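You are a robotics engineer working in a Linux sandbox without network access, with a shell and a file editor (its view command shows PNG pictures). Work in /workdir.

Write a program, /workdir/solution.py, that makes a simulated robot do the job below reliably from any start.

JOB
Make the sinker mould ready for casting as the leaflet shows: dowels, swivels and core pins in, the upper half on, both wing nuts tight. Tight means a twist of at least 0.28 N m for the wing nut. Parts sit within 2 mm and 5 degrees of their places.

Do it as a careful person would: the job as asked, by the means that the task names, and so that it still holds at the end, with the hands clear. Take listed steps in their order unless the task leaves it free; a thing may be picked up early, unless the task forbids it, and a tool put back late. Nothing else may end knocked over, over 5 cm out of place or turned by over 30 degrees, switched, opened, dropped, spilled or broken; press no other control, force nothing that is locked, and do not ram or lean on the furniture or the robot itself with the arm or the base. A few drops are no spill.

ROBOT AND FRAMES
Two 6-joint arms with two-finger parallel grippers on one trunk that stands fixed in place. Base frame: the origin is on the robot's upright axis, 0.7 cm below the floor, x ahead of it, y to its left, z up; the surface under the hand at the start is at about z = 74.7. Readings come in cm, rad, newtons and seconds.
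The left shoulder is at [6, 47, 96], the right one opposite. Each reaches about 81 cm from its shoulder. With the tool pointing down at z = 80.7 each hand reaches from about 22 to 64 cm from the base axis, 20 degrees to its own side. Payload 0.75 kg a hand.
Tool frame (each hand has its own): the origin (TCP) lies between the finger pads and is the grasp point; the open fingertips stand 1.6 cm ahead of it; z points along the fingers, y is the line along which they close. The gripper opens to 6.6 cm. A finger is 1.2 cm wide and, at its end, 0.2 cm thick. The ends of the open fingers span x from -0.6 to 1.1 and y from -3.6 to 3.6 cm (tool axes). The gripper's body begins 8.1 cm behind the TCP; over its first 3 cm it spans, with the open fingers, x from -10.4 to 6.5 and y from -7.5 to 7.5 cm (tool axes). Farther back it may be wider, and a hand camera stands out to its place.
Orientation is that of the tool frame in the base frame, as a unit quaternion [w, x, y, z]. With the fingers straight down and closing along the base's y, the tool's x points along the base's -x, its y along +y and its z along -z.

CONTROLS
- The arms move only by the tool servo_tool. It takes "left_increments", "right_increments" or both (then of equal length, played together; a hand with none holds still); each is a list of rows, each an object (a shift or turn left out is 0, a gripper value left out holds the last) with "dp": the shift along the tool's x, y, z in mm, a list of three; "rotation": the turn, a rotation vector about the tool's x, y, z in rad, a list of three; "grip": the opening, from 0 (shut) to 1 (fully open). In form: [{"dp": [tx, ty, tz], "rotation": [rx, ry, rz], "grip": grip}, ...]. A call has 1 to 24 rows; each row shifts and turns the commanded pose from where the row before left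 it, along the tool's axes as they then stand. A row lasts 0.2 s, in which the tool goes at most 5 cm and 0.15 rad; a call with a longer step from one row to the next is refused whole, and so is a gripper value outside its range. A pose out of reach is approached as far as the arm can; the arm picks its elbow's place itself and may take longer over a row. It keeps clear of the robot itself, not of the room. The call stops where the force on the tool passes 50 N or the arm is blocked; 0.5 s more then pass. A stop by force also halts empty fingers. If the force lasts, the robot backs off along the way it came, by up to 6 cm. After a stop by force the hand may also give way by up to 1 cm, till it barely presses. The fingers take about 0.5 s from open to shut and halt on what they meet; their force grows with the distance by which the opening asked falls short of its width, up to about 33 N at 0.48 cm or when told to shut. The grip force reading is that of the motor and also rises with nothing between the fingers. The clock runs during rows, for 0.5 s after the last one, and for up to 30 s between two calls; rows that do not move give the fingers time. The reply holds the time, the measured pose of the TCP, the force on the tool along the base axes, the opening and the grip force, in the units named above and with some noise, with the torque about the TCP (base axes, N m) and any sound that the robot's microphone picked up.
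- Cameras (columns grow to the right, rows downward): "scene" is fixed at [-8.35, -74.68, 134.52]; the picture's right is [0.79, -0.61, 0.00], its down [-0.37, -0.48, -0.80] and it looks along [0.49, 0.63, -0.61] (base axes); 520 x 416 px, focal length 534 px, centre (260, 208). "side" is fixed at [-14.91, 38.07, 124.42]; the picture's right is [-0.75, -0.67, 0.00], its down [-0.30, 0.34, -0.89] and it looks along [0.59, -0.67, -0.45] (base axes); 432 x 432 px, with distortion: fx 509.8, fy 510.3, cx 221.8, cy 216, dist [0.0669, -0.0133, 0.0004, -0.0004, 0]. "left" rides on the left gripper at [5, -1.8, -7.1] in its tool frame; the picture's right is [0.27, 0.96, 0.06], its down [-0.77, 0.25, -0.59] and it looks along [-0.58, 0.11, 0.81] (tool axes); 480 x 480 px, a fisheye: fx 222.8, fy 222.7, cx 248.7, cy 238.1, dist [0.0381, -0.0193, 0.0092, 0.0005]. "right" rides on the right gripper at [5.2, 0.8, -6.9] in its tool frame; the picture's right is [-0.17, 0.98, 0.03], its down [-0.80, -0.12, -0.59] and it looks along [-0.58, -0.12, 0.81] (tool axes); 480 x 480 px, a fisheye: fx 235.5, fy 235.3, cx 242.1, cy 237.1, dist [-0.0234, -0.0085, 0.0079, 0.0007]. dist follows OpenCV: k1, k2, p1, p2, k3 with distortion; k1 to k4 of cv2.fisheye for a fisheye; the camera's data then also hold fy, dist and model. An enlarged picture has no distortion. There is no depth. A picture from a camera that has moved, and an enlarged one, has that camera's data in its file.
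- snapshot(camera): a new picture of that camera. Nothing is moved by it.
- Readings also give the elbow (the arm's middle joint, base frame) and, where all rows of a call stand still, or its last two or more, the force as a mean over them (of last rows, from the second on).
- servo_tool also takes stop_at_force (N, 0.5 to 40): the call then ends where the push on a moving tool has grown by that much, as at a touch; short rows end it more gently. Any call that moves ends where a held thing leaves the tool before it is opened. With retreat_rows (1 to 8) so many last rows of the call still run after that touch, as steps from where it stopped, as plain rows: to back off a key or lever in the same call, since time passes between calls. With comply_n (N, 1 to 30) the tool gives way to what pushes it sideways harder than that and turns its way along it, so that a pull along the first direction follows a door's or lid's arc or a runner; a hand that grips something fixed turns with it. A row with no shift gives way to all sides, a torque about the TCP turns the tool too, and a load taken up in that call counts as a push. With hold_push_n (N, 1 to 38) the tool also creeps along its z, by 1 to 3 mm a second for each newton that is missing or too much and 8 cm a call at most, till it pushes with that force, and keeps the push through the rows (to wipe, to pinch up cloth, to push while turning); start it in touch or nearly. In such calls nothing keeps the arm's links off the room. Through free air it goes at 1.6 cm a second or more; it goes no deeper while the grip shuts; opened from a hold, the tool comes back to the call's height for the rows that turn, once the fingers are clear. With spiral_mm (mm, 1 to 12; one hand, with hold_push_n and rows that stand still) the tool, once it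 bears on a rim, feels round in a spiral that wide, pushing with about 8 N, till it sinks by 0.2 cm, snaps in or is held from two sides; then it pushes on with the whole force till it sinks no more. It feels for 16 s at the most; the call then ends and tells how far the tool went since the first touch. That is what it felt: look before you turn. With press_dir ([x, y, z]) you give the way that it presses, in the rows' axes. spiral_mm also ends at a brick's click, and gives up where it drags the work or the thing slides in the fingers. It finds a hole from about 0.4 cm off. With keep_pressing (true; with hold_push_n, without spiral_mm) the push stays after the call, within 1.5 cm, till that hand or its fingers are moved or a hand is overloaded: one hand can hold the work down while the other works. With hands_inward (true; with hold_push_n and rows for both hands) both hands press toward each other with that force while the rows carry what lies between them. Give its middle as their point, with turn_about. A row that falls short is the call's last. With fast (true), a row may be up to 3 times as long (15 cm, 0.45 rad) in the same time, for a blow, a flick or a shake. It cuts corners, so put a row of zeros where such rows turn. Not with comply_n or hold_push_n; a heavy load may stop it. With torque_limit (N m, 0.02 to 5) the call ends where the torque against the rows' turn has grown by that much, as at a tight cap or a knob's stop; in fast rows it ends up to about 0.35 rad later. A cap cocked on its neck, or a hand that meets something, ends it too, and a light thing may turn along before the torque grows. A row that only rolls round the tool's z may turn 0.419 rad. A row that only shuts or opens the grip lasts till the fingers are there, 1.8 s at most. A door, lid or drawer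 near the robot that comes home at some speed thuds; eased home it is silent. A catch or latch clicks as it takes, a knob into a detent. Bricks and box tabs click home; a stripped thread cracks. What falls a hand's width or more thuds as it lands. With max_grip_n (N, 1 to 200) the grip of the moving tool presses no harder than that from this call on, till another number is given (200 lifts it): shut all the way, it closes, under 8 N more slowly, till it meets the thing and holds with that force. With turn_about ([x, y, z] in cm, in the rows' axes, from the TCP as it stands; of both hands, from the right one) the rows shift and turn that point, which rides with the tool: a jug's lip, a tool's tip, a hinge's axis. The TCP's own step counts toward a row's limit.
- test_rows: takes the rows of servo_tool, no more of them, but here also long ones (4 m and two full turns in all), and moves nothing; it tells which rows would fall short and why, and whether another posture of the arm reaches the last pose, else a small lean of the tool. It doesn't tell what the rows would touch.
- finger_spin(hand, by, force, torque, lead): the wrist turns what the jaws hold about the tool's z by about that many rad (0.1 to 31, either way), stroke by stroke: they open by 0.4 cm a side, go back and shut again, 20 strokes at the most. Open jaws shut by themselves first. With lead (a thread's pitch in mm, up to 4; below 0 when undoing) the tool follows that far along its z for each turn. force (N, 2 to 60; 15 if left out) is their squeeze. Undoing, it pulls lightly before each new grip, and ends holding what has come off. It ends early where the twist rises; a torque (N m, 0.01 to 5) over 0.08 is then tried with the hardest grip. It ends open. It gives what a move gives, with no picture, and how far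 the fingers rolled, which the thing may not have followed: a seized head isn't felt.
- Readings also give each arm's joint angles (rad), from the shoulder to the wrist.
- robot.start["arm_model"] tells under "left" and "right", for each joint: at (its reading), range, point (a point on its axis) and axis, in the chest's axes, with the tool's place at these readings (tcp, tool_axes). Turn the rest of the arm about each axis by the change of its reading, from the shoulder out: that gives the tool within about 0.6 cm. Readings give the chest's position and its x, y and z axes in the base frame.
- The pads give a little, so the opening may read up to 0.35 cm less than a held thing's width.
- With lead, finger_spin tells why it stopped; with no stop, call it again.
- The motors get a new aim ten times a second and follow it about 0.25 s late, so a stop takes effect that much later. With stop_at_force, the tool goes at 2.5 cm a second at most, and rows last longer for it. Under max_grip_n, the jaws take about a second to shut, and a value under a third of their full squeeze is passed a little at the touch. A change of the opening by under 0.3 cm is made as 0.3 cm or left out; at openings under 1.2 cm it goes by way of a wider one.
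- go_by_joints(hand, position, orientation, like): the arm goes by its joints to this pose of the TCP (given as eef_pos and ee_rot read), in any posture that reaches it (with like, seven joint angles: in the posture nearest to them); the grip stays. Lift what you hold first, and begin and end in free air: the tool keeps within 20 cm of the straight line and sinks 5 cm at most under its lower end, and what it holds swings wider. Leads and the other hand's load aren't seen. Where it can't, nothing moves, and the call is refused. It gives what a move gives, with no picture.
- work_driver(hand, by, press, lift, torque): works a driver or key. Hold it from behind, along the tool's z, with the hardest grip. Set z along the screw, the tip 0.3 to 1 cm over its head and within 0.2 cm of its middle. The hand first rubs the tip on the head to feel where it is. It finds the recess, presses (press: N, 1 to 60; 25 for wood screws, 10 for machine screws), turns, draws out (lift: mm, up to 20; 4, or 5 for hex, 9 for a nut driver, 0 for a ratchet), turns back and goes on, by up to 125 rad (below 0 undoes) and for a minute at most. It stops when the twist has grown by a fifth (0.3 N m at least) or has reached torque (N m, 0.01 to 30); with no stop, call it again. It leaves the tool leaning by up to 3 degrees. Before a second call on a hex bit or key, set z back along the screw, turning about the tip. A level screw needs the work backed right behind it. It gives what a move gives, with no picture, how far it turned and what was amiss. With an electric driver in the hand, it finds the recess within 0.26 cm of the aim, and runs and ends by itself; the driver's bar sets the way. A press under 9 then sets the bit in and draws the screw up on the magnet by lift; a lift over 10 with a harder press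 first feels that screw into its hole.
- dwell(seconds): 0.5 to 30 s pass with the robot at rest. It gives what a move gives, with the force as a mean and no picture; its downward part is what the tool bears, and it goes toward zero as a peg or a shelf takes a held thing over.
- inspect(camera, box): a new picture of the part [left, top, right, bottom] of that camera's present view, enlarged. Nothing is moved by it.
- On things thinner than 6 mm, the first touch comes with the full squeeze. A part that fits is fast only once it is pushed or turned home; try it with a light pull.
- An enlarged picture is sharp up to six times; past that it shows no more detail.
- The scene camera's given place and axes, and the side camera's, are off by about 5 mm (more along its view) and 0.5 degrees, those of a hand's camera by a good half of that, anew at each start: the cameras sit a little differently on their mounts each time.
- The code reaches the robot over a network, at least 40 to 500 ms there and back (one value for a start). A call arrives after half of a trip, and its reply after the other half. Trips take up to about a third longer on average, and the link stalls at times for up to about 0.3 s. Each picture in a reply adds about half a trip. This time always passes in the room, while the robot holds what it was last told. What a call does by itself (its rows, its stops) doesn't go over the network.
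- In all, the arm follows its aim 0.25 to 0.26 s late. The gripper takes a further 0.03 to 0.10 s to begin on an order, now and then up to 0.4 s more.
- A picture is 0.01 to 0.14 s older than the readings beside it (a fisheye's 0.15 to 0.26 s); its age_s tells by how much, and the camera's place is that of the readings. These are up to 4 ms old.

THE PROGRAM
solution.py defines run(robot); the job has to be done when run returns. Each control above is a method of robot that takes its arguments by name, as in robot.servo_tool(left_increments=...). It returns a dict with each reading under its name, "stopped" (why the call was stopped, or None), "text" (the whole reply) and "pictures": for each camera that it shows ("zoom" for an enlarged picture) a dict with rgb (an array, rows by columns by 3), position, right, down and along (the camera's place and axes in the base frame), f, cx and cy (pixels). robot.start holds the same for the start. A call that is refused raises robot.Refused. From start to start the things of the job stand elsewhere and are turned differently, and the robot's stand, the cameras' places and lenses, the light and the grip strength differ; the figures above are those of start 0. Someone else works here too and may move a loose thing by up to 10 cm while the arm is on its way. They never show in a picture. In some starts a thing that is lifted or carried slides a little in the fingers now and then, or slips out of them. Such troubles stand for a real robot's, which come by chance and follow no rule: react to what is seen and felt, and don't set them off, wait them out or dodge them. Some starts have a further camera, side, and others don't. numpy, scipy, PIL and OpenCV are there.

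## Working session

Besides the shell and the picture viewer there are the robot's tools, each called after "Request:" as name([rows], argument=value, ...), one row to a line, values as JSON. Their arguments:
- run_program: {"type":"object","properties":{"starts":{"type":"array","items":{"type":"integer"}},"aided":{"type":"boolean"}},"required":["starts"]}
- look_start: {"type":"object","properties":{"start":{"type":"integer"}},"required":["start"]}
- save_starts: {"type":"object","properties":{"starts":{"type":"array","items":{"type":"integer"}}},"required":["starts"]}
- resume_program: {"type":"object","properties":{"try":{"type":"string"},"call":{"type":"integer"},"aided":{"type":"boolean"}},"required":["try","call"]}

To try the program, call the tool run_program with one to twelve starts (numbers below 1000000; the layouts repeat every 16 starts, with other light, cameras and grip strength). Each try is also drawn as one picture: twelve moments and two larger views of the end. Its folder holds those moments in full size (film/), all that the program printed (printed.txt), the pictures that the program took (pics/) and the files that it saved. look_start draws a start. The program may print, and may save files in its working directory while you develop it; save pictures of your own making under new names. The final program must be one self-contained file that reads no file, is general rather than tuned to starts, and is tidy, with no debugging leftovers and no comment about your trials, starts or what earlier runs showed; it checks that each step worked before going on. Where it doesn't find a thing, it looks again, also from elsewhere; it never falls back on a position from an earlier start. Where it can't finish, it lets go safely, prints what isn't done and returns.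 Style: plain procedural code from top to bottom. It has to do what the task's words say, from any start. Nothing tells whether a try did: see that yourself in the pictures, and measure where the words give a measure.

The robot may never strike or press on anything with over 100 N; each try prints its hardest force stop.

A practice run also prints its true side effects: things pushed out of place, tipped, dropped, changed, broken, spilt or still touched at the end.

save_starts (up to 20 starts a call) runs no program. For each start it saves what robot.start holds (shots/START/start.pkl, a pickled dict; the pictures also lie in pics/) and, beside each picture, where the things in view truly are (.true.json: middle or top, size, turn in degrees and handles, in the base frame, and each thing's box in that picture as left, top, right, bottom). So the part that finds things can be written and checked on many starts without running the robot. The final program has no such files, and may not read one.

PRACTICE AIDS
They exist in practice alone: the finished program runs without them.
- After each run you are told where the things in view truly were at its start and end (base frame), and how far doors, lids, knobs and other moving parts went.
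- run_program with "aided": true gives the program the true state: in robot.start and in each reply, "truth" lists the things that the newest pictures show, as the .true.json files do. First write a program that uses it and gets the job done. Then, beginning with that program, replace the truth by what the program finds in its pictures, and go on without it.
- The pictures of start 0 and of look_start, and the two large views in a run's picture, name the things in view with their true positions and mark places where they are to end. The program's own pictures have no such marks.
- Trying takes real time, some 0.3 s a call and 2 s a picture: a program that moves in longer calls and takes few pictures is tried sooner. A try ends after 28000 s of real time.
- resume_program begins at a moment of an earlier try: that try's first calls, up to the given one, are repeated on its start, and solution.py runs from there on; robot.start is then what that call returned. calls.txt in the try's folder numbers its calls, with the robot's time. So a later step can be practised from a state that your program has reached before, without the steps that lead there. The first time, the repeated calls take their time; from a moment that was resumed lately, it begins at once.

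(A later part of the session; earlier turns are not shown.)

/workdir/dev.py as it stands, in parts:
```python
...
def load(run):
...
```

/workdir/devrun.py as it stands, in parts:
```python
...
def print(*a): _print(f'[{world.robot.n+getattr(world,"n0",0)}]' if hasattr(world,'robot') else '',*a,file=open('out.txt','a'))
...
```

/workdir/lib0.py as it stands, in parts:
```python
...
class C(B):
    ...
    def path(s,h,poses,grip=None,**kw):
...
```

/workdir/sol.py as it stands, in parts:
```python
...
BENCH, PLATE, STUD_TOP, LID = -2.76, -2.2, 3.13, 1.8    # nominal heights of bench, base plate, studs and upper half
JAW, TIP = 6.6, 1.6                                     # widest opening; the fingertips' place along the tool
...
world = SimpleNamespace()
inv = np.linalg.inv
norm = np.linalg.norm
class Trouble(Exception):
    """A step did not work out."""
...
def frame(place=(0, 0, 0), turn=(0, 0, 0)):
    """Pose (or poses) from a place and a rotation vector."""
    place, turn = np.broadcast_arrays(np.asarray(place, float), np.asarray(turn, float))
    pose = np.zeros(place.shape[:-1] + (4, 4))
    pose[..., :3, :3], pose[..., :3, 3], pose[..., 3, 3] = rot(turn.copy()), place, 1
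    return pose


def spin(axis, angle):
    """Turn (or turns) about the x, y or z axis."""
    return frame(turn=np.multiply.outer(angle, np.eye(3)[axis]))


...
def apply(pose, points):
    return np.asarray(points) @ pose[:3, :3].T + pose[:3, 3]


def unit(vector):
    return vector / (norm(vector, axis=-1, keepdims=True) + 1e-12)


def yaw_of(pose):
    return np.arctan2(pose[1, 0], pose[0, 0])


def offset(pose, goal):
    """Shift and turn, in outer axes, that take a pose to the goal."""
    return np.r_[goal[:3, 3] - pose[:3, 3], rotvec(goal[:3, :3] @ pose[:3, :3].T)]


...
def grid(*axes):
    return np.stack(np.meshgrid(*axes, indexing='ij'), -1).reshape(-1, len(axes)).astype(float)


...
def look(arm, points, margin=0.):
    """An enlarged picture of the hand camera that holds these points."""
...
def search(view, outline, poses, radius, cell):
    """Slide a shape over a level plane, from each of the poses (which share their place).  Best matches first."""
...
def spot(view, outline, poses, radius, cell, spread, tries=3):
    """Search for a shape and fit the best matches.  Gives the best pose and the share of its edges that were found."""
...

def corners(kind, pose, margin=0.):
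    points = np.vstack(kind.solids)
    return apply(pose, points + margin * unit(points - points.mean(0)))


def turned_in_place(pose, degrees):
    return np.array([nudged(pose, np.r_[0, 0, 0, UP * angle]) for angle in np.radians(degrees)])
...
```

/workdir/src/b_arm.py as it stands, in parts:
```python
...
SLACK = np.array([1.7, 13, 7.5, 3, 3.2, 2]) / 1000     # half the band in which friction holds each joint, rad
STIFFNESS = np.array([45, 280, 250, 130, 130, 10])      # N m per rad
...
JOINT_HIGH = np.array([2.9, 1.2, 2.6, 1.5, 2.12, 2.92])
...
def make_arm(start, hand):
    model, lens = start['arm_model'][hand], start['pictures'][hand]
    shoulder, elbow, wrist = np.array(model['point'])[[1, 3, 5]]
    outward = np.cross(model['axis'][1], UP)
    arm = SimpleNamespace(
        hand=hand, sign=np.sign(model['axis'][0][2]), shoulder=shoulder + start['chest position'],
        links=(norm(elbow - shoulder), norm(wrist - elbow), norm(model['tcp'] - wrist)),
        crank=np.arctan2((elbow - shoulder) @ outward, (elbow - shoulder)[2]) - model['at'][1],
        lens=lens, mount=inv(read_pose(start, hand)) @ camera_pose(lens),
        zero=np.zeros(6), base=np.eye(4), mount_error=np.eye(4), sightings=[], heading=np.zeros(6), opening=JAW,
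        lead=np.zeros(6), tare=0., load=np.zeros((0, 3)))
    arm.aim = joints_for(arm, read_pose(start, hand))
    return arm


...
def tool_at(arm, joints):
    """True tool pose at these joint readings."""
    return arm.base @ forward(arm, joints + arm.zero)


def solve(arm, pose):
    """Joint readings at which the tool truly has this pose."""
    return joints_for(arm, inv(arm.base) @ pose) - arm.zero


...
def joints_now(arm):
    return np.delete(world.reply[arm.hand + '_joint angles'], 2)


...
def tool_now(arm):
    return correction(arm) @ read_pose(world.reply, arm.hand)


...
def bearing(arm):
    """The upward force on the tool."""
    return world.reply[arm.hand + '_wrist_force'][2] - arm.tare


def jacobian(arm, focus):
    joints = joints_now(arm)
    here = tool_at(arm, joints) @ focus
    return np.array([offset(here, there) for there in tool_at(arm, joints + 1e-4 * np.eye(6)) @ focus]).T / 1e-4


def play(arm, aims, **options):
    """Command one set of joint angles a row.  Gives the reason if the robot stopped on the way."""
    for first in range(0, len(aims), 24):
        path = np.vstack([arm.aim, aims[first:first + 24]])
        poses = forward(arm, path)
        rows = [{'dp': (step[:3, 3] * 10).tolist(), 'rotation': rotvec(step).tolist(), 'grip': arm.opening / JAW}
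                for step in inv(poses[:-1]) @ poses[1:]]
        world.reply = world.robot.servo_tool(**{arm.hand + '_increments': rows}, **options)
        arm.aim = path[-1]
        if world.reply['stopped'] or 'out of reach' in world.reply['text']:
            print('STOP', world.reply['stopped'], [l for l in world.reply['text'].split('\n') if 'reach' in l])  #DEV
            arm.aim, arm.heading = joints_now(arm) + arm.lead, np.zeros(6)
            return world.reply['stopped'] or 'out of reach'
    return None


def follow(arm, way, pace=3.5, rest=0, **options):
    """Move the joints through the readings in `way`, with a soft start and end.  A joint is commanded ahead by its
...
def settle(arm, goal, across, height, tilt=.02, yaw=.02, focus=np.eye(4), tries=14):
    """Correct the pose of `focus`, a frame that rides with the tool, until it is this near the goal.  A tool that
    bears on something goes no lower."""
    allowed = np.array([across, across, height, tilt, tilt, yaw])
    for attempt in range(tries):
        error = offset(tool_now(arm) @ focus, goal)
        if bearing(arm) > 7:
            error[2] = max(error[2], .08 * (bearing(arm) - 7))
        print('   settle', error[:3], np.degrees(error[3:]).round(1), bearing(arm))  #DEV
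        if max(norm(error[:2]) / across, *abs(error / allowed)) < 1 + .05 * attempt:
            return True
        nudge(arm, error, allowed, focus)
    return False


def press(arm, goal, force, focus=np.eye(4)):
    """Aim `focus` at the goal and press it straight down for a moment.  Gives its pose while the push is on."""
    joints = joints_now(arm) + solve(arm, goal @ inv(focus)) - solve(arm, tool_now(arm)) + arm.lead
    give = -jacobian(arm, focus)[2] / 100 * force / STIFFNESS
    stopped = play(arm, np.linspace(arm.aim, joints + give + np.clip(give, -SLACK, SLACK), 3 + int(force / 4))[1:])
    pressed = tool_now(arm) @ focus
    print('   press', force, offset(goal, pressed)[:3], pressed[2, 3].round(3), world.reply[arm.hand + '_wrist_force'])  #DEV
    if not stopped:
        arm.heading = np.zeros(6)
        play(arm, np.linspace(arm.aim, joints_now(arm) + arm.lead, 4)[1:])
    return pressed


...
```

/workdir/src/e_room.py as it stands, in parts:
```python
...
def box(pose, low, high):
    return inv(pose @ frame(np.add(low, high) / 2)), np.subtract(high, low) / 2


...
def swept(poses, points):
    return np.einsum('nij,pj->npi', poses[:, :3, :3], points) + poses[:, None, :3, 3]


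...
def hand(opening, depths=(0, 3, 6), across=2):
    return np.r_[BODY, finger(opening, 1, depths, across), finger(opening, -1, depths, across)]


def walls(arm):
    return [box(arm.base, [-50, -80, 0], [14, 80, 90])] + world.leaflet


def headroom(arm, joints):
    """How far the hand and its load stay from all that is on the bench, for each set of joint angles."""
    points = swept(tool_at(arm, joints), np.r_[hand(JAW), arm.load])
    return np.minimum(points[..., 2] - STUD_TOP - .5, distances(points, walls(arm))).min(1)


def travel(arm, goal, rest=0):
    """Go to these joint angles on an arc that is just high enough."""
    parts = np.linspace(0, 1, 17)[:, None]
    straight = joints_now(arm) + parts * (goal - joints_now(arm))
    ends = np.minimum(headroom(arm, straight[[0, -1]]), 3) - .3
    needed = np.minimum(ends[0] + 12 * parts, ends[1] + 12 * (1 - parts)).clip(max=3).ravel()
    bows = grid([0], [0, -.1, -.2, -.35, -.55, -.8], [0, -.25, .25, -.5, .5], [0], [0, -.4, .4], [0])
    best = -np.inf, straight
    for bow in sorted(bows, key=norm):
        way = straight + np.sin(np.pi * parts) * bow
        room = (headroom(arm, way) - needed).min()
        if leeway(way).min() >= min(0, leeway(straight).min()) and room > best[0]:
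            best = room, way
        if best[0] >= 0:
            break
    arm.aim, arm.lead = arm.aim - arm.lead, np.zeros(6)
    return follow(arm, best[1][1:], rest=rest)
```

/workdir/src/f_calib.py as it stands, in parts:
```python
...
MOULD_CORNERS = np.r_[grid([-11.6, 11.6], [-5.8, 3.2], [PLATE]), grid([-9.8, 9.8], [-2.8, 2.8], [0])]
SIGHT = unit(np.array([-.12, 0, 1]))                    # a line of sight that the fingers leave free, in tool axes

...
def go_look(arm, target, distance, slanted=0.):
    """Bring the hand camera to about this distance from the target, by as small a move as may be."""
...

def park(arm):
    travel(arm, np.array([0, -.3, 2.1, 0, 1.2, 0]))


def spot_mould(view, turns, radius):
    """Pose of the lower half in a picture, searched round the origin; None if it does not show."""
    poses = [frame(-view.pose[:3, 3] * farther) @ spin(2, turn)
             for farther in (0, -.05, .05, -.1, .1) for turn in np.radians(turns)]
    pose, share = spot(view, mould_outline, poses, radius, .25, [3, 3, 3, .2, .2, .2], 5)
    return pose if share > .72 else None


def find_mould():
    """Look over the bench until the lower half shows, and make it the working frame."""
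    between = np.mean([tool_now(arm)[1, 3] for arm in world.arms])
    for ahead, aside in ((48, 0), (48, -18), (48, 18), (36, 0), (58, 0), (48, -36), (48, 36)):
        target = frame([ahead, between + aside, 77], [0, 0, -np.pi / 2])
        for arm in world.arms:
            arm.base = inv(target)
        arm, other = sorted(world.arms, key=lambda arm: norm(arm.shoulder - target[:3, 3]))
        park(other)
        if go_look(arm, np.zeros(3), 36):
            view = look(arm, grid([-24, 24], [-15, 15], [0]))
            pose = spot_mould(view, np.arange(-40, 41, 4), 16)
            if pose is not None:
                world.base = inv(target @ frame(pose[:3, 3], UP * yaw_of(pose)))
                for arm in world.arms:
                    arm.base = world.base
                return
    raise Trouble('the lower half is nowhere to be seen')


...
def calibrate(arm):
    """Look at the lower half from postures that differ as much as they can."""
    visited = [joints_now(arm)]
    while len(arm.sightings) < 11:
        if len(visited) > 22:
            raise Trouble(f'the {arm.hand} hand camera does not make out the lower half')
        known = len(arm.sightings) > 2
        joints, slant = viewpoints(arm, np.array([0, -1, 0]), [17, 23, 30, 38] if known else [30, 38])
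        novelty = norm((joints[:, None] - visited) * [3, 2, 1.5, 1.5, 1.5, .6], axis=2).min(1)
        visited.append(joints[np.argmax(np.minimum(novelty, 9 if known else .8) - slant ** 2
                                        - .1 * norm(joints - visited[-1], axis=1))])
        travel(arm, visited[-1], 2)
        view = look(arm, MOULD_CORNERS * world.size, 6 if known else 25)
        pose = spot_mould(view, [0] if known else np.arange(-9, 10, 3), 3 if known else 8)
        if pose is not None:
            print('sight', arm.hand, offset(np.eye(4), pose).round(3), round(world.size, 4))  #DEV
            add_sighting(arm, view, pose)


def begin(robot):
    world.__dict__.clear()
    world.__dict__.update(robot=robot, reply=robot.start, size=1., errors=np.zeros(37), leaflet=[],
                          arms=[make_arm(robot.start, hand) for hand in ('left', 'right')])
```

View /workdir/tmp/a.png

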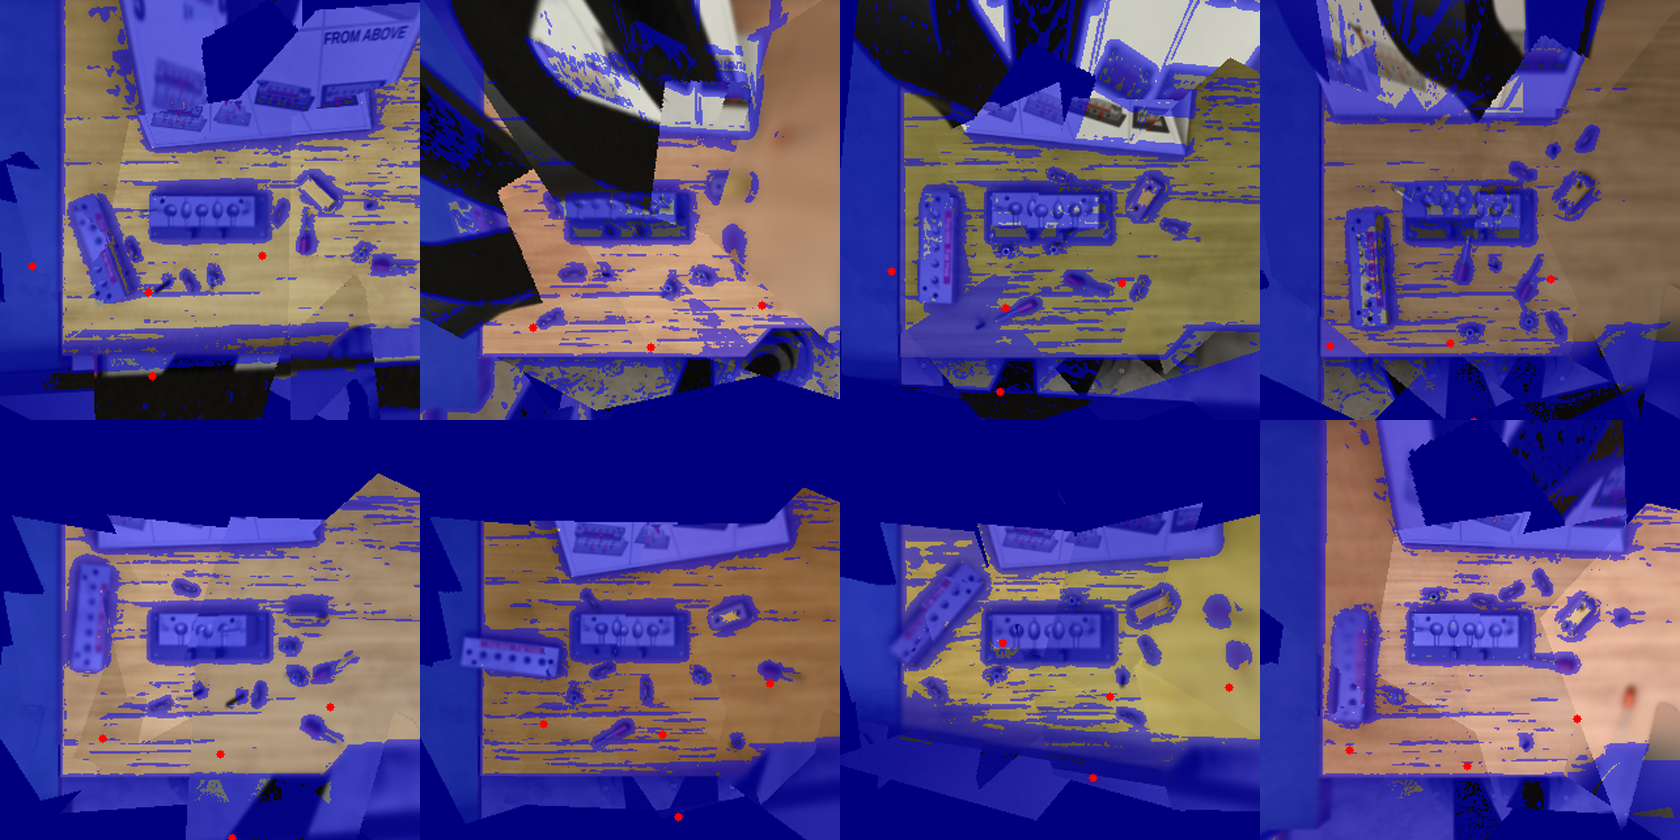

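```bash
cd /workdir && cp -r src bak/src_0104_19 && python3 - <<'E'
s=open('src/b_arm.py').read()
s=s.replace('''    """Command one set of joint angles a row.  Gives the reason if the robot stopped on the way."""''','''    """Command one set of joint angles a row.  Tells whether the robot stopped short in a harmless way."""''')
s=s.replace('''        arm.aim = path[-1]
        if world.reply['stopped'] or 'out of reach' in world.reply['text']:
            print('STOP', world.reply['stopped'], [l for l in world.reply['text'].split('\\n') if 'reach' in l])  #DEV
            arm.aim, arm.heading = joints_now(arm) + arm.lead, np.zeros(6)
            return world.reply['stopped'] or 'out of reach'
    return None
''','''        arm.aim, reason = path[-1], world.reply['stopped'] or ''
        if reason or 'out of reach' in world.reply['text']:
            print('STOP', reason, [l for l in world.reply['text'].split('\\n') if 'reach' in l])  #DEV
            if reason:
                arm.aim, arm.heading, arm.lead = joints_now(arm), np.zeros(6), np.zeros(6)
            if 'blocked' in reason or 'limit' in reason or ('left the tool' in reason and arm.held):
                raise Trouble(reason)
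            return True
    return False
''')
s=s.replace("lead=np.zeros(6), tare=0., load=np.zeros((0, 3)))","lead=np.zeros(6), tare=0., held=None, focus=np.eye(4))")
i=s.index('def press(')
s=s[:i]+'''def give(arm, force, focus):
    """How far the joints have to be commanded on for `focus` to press down with this force."""
    return -jacobian(arm, focus)[2] / 100 * force / STIFFNESS


def press(arm, goal, force, focus):
    """Aim `focus` at the goal and press it straight down.  Gives its pose; the push stays on."""
    joints = joints_now(arm) + solve(arm, goal @ inv(focus)) - solve(arm, tool_now(arm)) + arm.lead
    extra = give(arm, force, focus)
    aim = np.minimum(joints + extra + np.clip(extra, -SLACK, SLACK), JOINT_HIGH + arm.lead + .015)
    play(arm, np.linspace(arm.aim, aim, 4 + int(abs(force - bearing(arm)) / 3))[1:])
    print('   press', force, offset(goal, tool_now(arm) @ focus)[:3], (tool_now(arm) @ focus)[2, 3].round(3), world.reply[arm.hand + '_wrist_force'])  #DEV
    return tool_now(arm) @ focus


def ease(arm):
    """Take off any push."""
    arm.heading = np.zeros(6)
    play(arm, np.linspace(arm.aim, joints_now(arm) + arm.lead, 5)[1:])


def rub(arm, goals, force, focus, pace=.12):
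    """Take `focus` through these poses while it presses down."""
    way = joints_now(arm) + solve(arm, goals @ inv(focus)) - solve(arm, tool_now(arm))
    follow(arm, np.minimum(way + give(arm, force, focus), JOINT_HIGH), pace)
    print('   rub', offset(goals[-1], tool_now(arm) @ focus), (tool_now(arm) @ focus)[2, 3].round(3), world.reply[arm.hand + '_wrist_force'])  #DEV


def roll(arm, angle, pace=.4, **options):
    """Turn the last joint alone."""
    parts = np.linspace(0, 1, 2 + int(abs(angle) / pace))[1:]
    return play(arm, arm.aim + np.outer(parts, [0, 0, 0, 0, 0, angle]), **options)


def set_jaws(arm, opening):
    arm.opening = float(np.clip(opening, 0, JAW))
    play(arm, arm.aim[None])


'''
open('src/b_arm.py','w').write(s)

s=open('src/e_room.py').read()
s=s.replace('''def headroom(arm, joints):''','''def corners(kind, pose, margin=0.):
    points = np.vstack(kind.solids)
    return apply(pose, points + margin * unit(points - points.mean(0)))


def headroom(arm, joints):''')
s=s.replace("    points = swept(tool_at(arm, joints), np.r_[hand(JAW), arm.load])","    points = swept(tool_at(arm, joints), np.r_[hand(JAW), corners(arm.held.kind, arm.focus)] if arm.held else hand(JAW))")
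s=s.replace("    return follow(arm, best[1][1:], rest=rest)","    follow(arm, best[1][1:], rest=rest)")
open('src/e_room.py','w').write(s)

s=open('src/f_calib.py').read()
s=s.replace('''def park(arm):
    travel(arm, np.array([0, -.3, 2.1, 0, 1.2, 0]))
''','''def park(arm):
    if abs(joints_now(arm) - PARKED).max() > .1:
        travel(arm, PARKED)


def make_way(arm):
    """Take the other arm aside."""
    for other in world.arms:
        if other is not arm:
            park(other)


def outward(arm, point):
    """The level vector from the shoulder to a point."""
    return (point - apply(arm.base, arm.shoulder)) * [1, 1, 0]


def arms_for(point):
    """Both arms, the nearer one first."""
    return sorted(world.arms, key=lambda arm: norm(outward(arm, point)))
''')
s=s.replace("SIGHT = unit","PARKED = np.array([0, -.3, 2.1, 0, 1.2, 0])\nSIGHT = unit")
s=s.replace('''        return False
    travel(arm, joints[np.argmin''','''        return False
    make_way(arm)
    arm.opening = JAW
    travel(arm, joints[np.argmin''')
s=s.replace('''        arm, other = sorted(world.arms, key=lambda arm: norm(arm.shoulder - target[:3, 3]))
        park(other)
''','''        arm = arms_for(np.zeros(3))[0]
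''')
s=s.replace('''    visited = [joints_now(arm)]
''','''    make_way(arm)
    visited = [joints_now(arm)]
''')
i=s.index('def begin(')
s=s[:i]+'''def find_leaflet():
    """Note where the leaflet leans behind the mould, to keep the hands off it and its pictures out of the search."""
    target = np.array([0., 10, 0])
    arm = next(arm for arm in arms_for(target) if go_look(arm, target, 38, .45))
    view = look(arm, grid([-34, 34], [2, 24], [BENCH]))
    pose, share = max((spot(view, leaflet_outline, frame([x, 13, BENCH * world.size]) @ spin(2, np.radians(np.arange(-24, 25, 1.5))),
                            8, .3, [3, 3, .01, .01, .001, .2]) for x in (-8, 8)), key=lambda found: found[1])
    print('leaflet', pose[:2, 3], yaw_of(pose), share)  #DEV
    if share > .6:
        world.leaflet = [pose]


def begin(robot):
    world.__dict__.clear()
    world.__dict__.update(robot=robot, reply=robot.start, size=1., errors=np.zeros(37), leaflet=[], parts=[],
                          arms=[make_arm(robot.start, hand) for hand in ('left', 'right')])


'''
open('src/f_calib.py','w').write(s)
s=open('src/e_room.py').read()
s=s.replace("    return [box(arm.base, [-50, -80, 0], [14, 80, 90])] + world.leaflet","""    \"\"\"The robot's own stand and the leaflet.\"\"\"
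    return ([box(arm.base, [-50, -80, 0], [14, 80, 90])]
            + [box(pose @ spin(0, 1.1), [-21, 0, -15], [21, 29.7, 0]) for pose in world.leaflet])""")
open('src/e_room.py','w').write(s)
E
cat x3.py; grep -n "reach" runs/026_start0/out.txt | head -3 | cut -c1-900; python3 - <<'E'
import dev
L=dev.load('runs/026_start0')
for e in L:
    if e[1]=='servo_tool' and e[0]+289 in(335,345): print(e[3]['text'][-700:]); print(e[3].keys())
E
```

```text
def run(robot):
    begin(robot); t=_time.process_time()
    find_mould(); print('found',inv(world.base)[:3,3],_time.process_time()-t)
    for arm in sorted(world.arms,key=lambda a:norm(tool_now(a)[:3,3])):
        calibrate(arm); park(arm)
    print('size',world.size,_time.process_time()-t,world.reply['time_s'])
    for a in world.arms: print(inv(a.base)[:3,3],np.degrees(rotvec(inv(a.base))),np.degrees(a.zero),a.mount_error[:3,3])
    checkpoint('cal')
    def nearest(p): return sorted(world.arms,key=lambda a:norm(apply(a.base,a.shoulder)-p))
    arm,other=nearest(np.zeros(3)); world.tag='leaflet'
    if go_look(arm,np.array([0,10,0]),38,.45): look(arm,grid([-34,34],[2,24],[BENCH]))
    park(arm); last=None
    for x in (-22,-3,16,35):
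        for y in (-17,3):
            p=np.array([x,y,BENCH]); arm,other=nearest(p)
            if last is other: park(other)
            last=arm; world.tag=('tile',p)
            if go_look(arm,p,30): look(arm,p+grid([-12,12],[-12,12],[0]))
    park(arm); checkpoint('sur')
39:[335] STOP None ['right hand out of reach, approached as far as the arm can: row 13 (row 13: joint 2 at its end (1 is at the shoulder); short by 0.4 cm and 0.0 rad)']
42:[337] STOP None ['right hand out of reach, approached as far as the arm can: row 7 (row 7: joint 2 at its end (1 is at the shoulder); short by 0.3 cm and 0.0 rad)']
44:[338] STOP None ['right hand out of reach, approached as far as the arm can: row 6 (row 6: joint 2 at its end (1 is at the shoulder); short by 0.4 cm and 0.017 rad)']
0.321, 0.0, 2.112, 0.012, 1.199, -0.017]
left_elbow: [2.19, 46.92, 126.3]
right_eef_pos: [45.68, -12.46, 81.21]
right_ee_rot: [0.183, 0.698, 0.665, -0.195]
right_wrist_force: [1.2, 0.2, 7.5]
right_moment: [-0.08, -0.04, -0.13]
right_finger_gap: 5.27
right_gripper_force: 33.2
right_joint angles: [0.84, 1.239, 0.0, 0.393, -0.349, 1.929, 2.405]
right_elbow: [26.29, -24.48, 100.2]
right hand out of reach, approached as far as the arm can: row 13 (row 13: joint 2 at its end (1 is at the shoulder); short by 0.4 cm and 0.0 rad)
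right joints allow a turn about the tool's z of: [0.524, -5.411]
chest position: [-0.01, -0.01, 96.01]
chest axes: [[1.0, 0.0, 0.0002], [0.0, 1.0, 0.0], [-0.0002, 0.0, 1.0]]
dict_keys(['stopped', 'text', 'time_s', 'left_eef_pos', 'left_ee_rot', 'left_wrist_force', 'left_moment', 'left_finger_gap', 'left_gripper_force', 'left_joint angles', 'left_elbow', 'right_eef_pos', 'right_ee_rot', 'right_wrist_force', 'right_moment', 'right_finger_gap', 'right_gripper_force', 'right_joint angles', 'right_elbow', 'right hand out of reach, approached as far as the arm can', "right joints allow a turn about the tool's z of", 'chest position', 'chest axes', 'pictures'])
w: [2.19, 46.92, 126.3]
right_eef_pos: [44.33, -13.42, 79.31]
right_ee_rot: [0.169, 0.638, 0.714, -0.233]
right_wrist_force: [4.4, 4.4, 0.9]
right_moment: [-0.01, -0.12, 0.23]
right_finger_gap: 4.99
right_gripper_force: 33.3
right_joint angles: [0.846, 1.189, 0.0, 0.574, -0.342, 1.855, 2.286]
right_elbow: [25.89, -24.51, 101.7]
right joints allow a turn about the tool's z of: [0.698, -5.236]
chest position: [0.01, -0.01, 96.01]
chest axes: [[1.0, -0.0001, 0.0], [0.0001, 1.0, 0.0], [0.0, 0.0, 1.0]]
stops so far: 1, the hardest at 50 N
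stopped in row 6 (right hand): the force on the tool passed its limit at 50 N (the readings are from after the stop); the commanded pose is now the measured one
dict_keys(['stopped', 'text', 'time_s', 'left_eef_pos', 'left_ee_rot', 'left_wrist_force', 'left_moment', 'left_finger_gap', 'left_gripper_force', 'left_joint angles', 'left_elbow', 'right_eef_pos', 'right_ee_rot', 'right_wrist_force', 'right_moment', 'right_finger_gap', 'right_gripper_force', 'right_joint angles', 'right_elbow', "right joints allow a turn about the tool's z of", 'chest position', 'chest axes', 'stops so far', 'stopped in row 6 (right hand)', 'pictures'])
```

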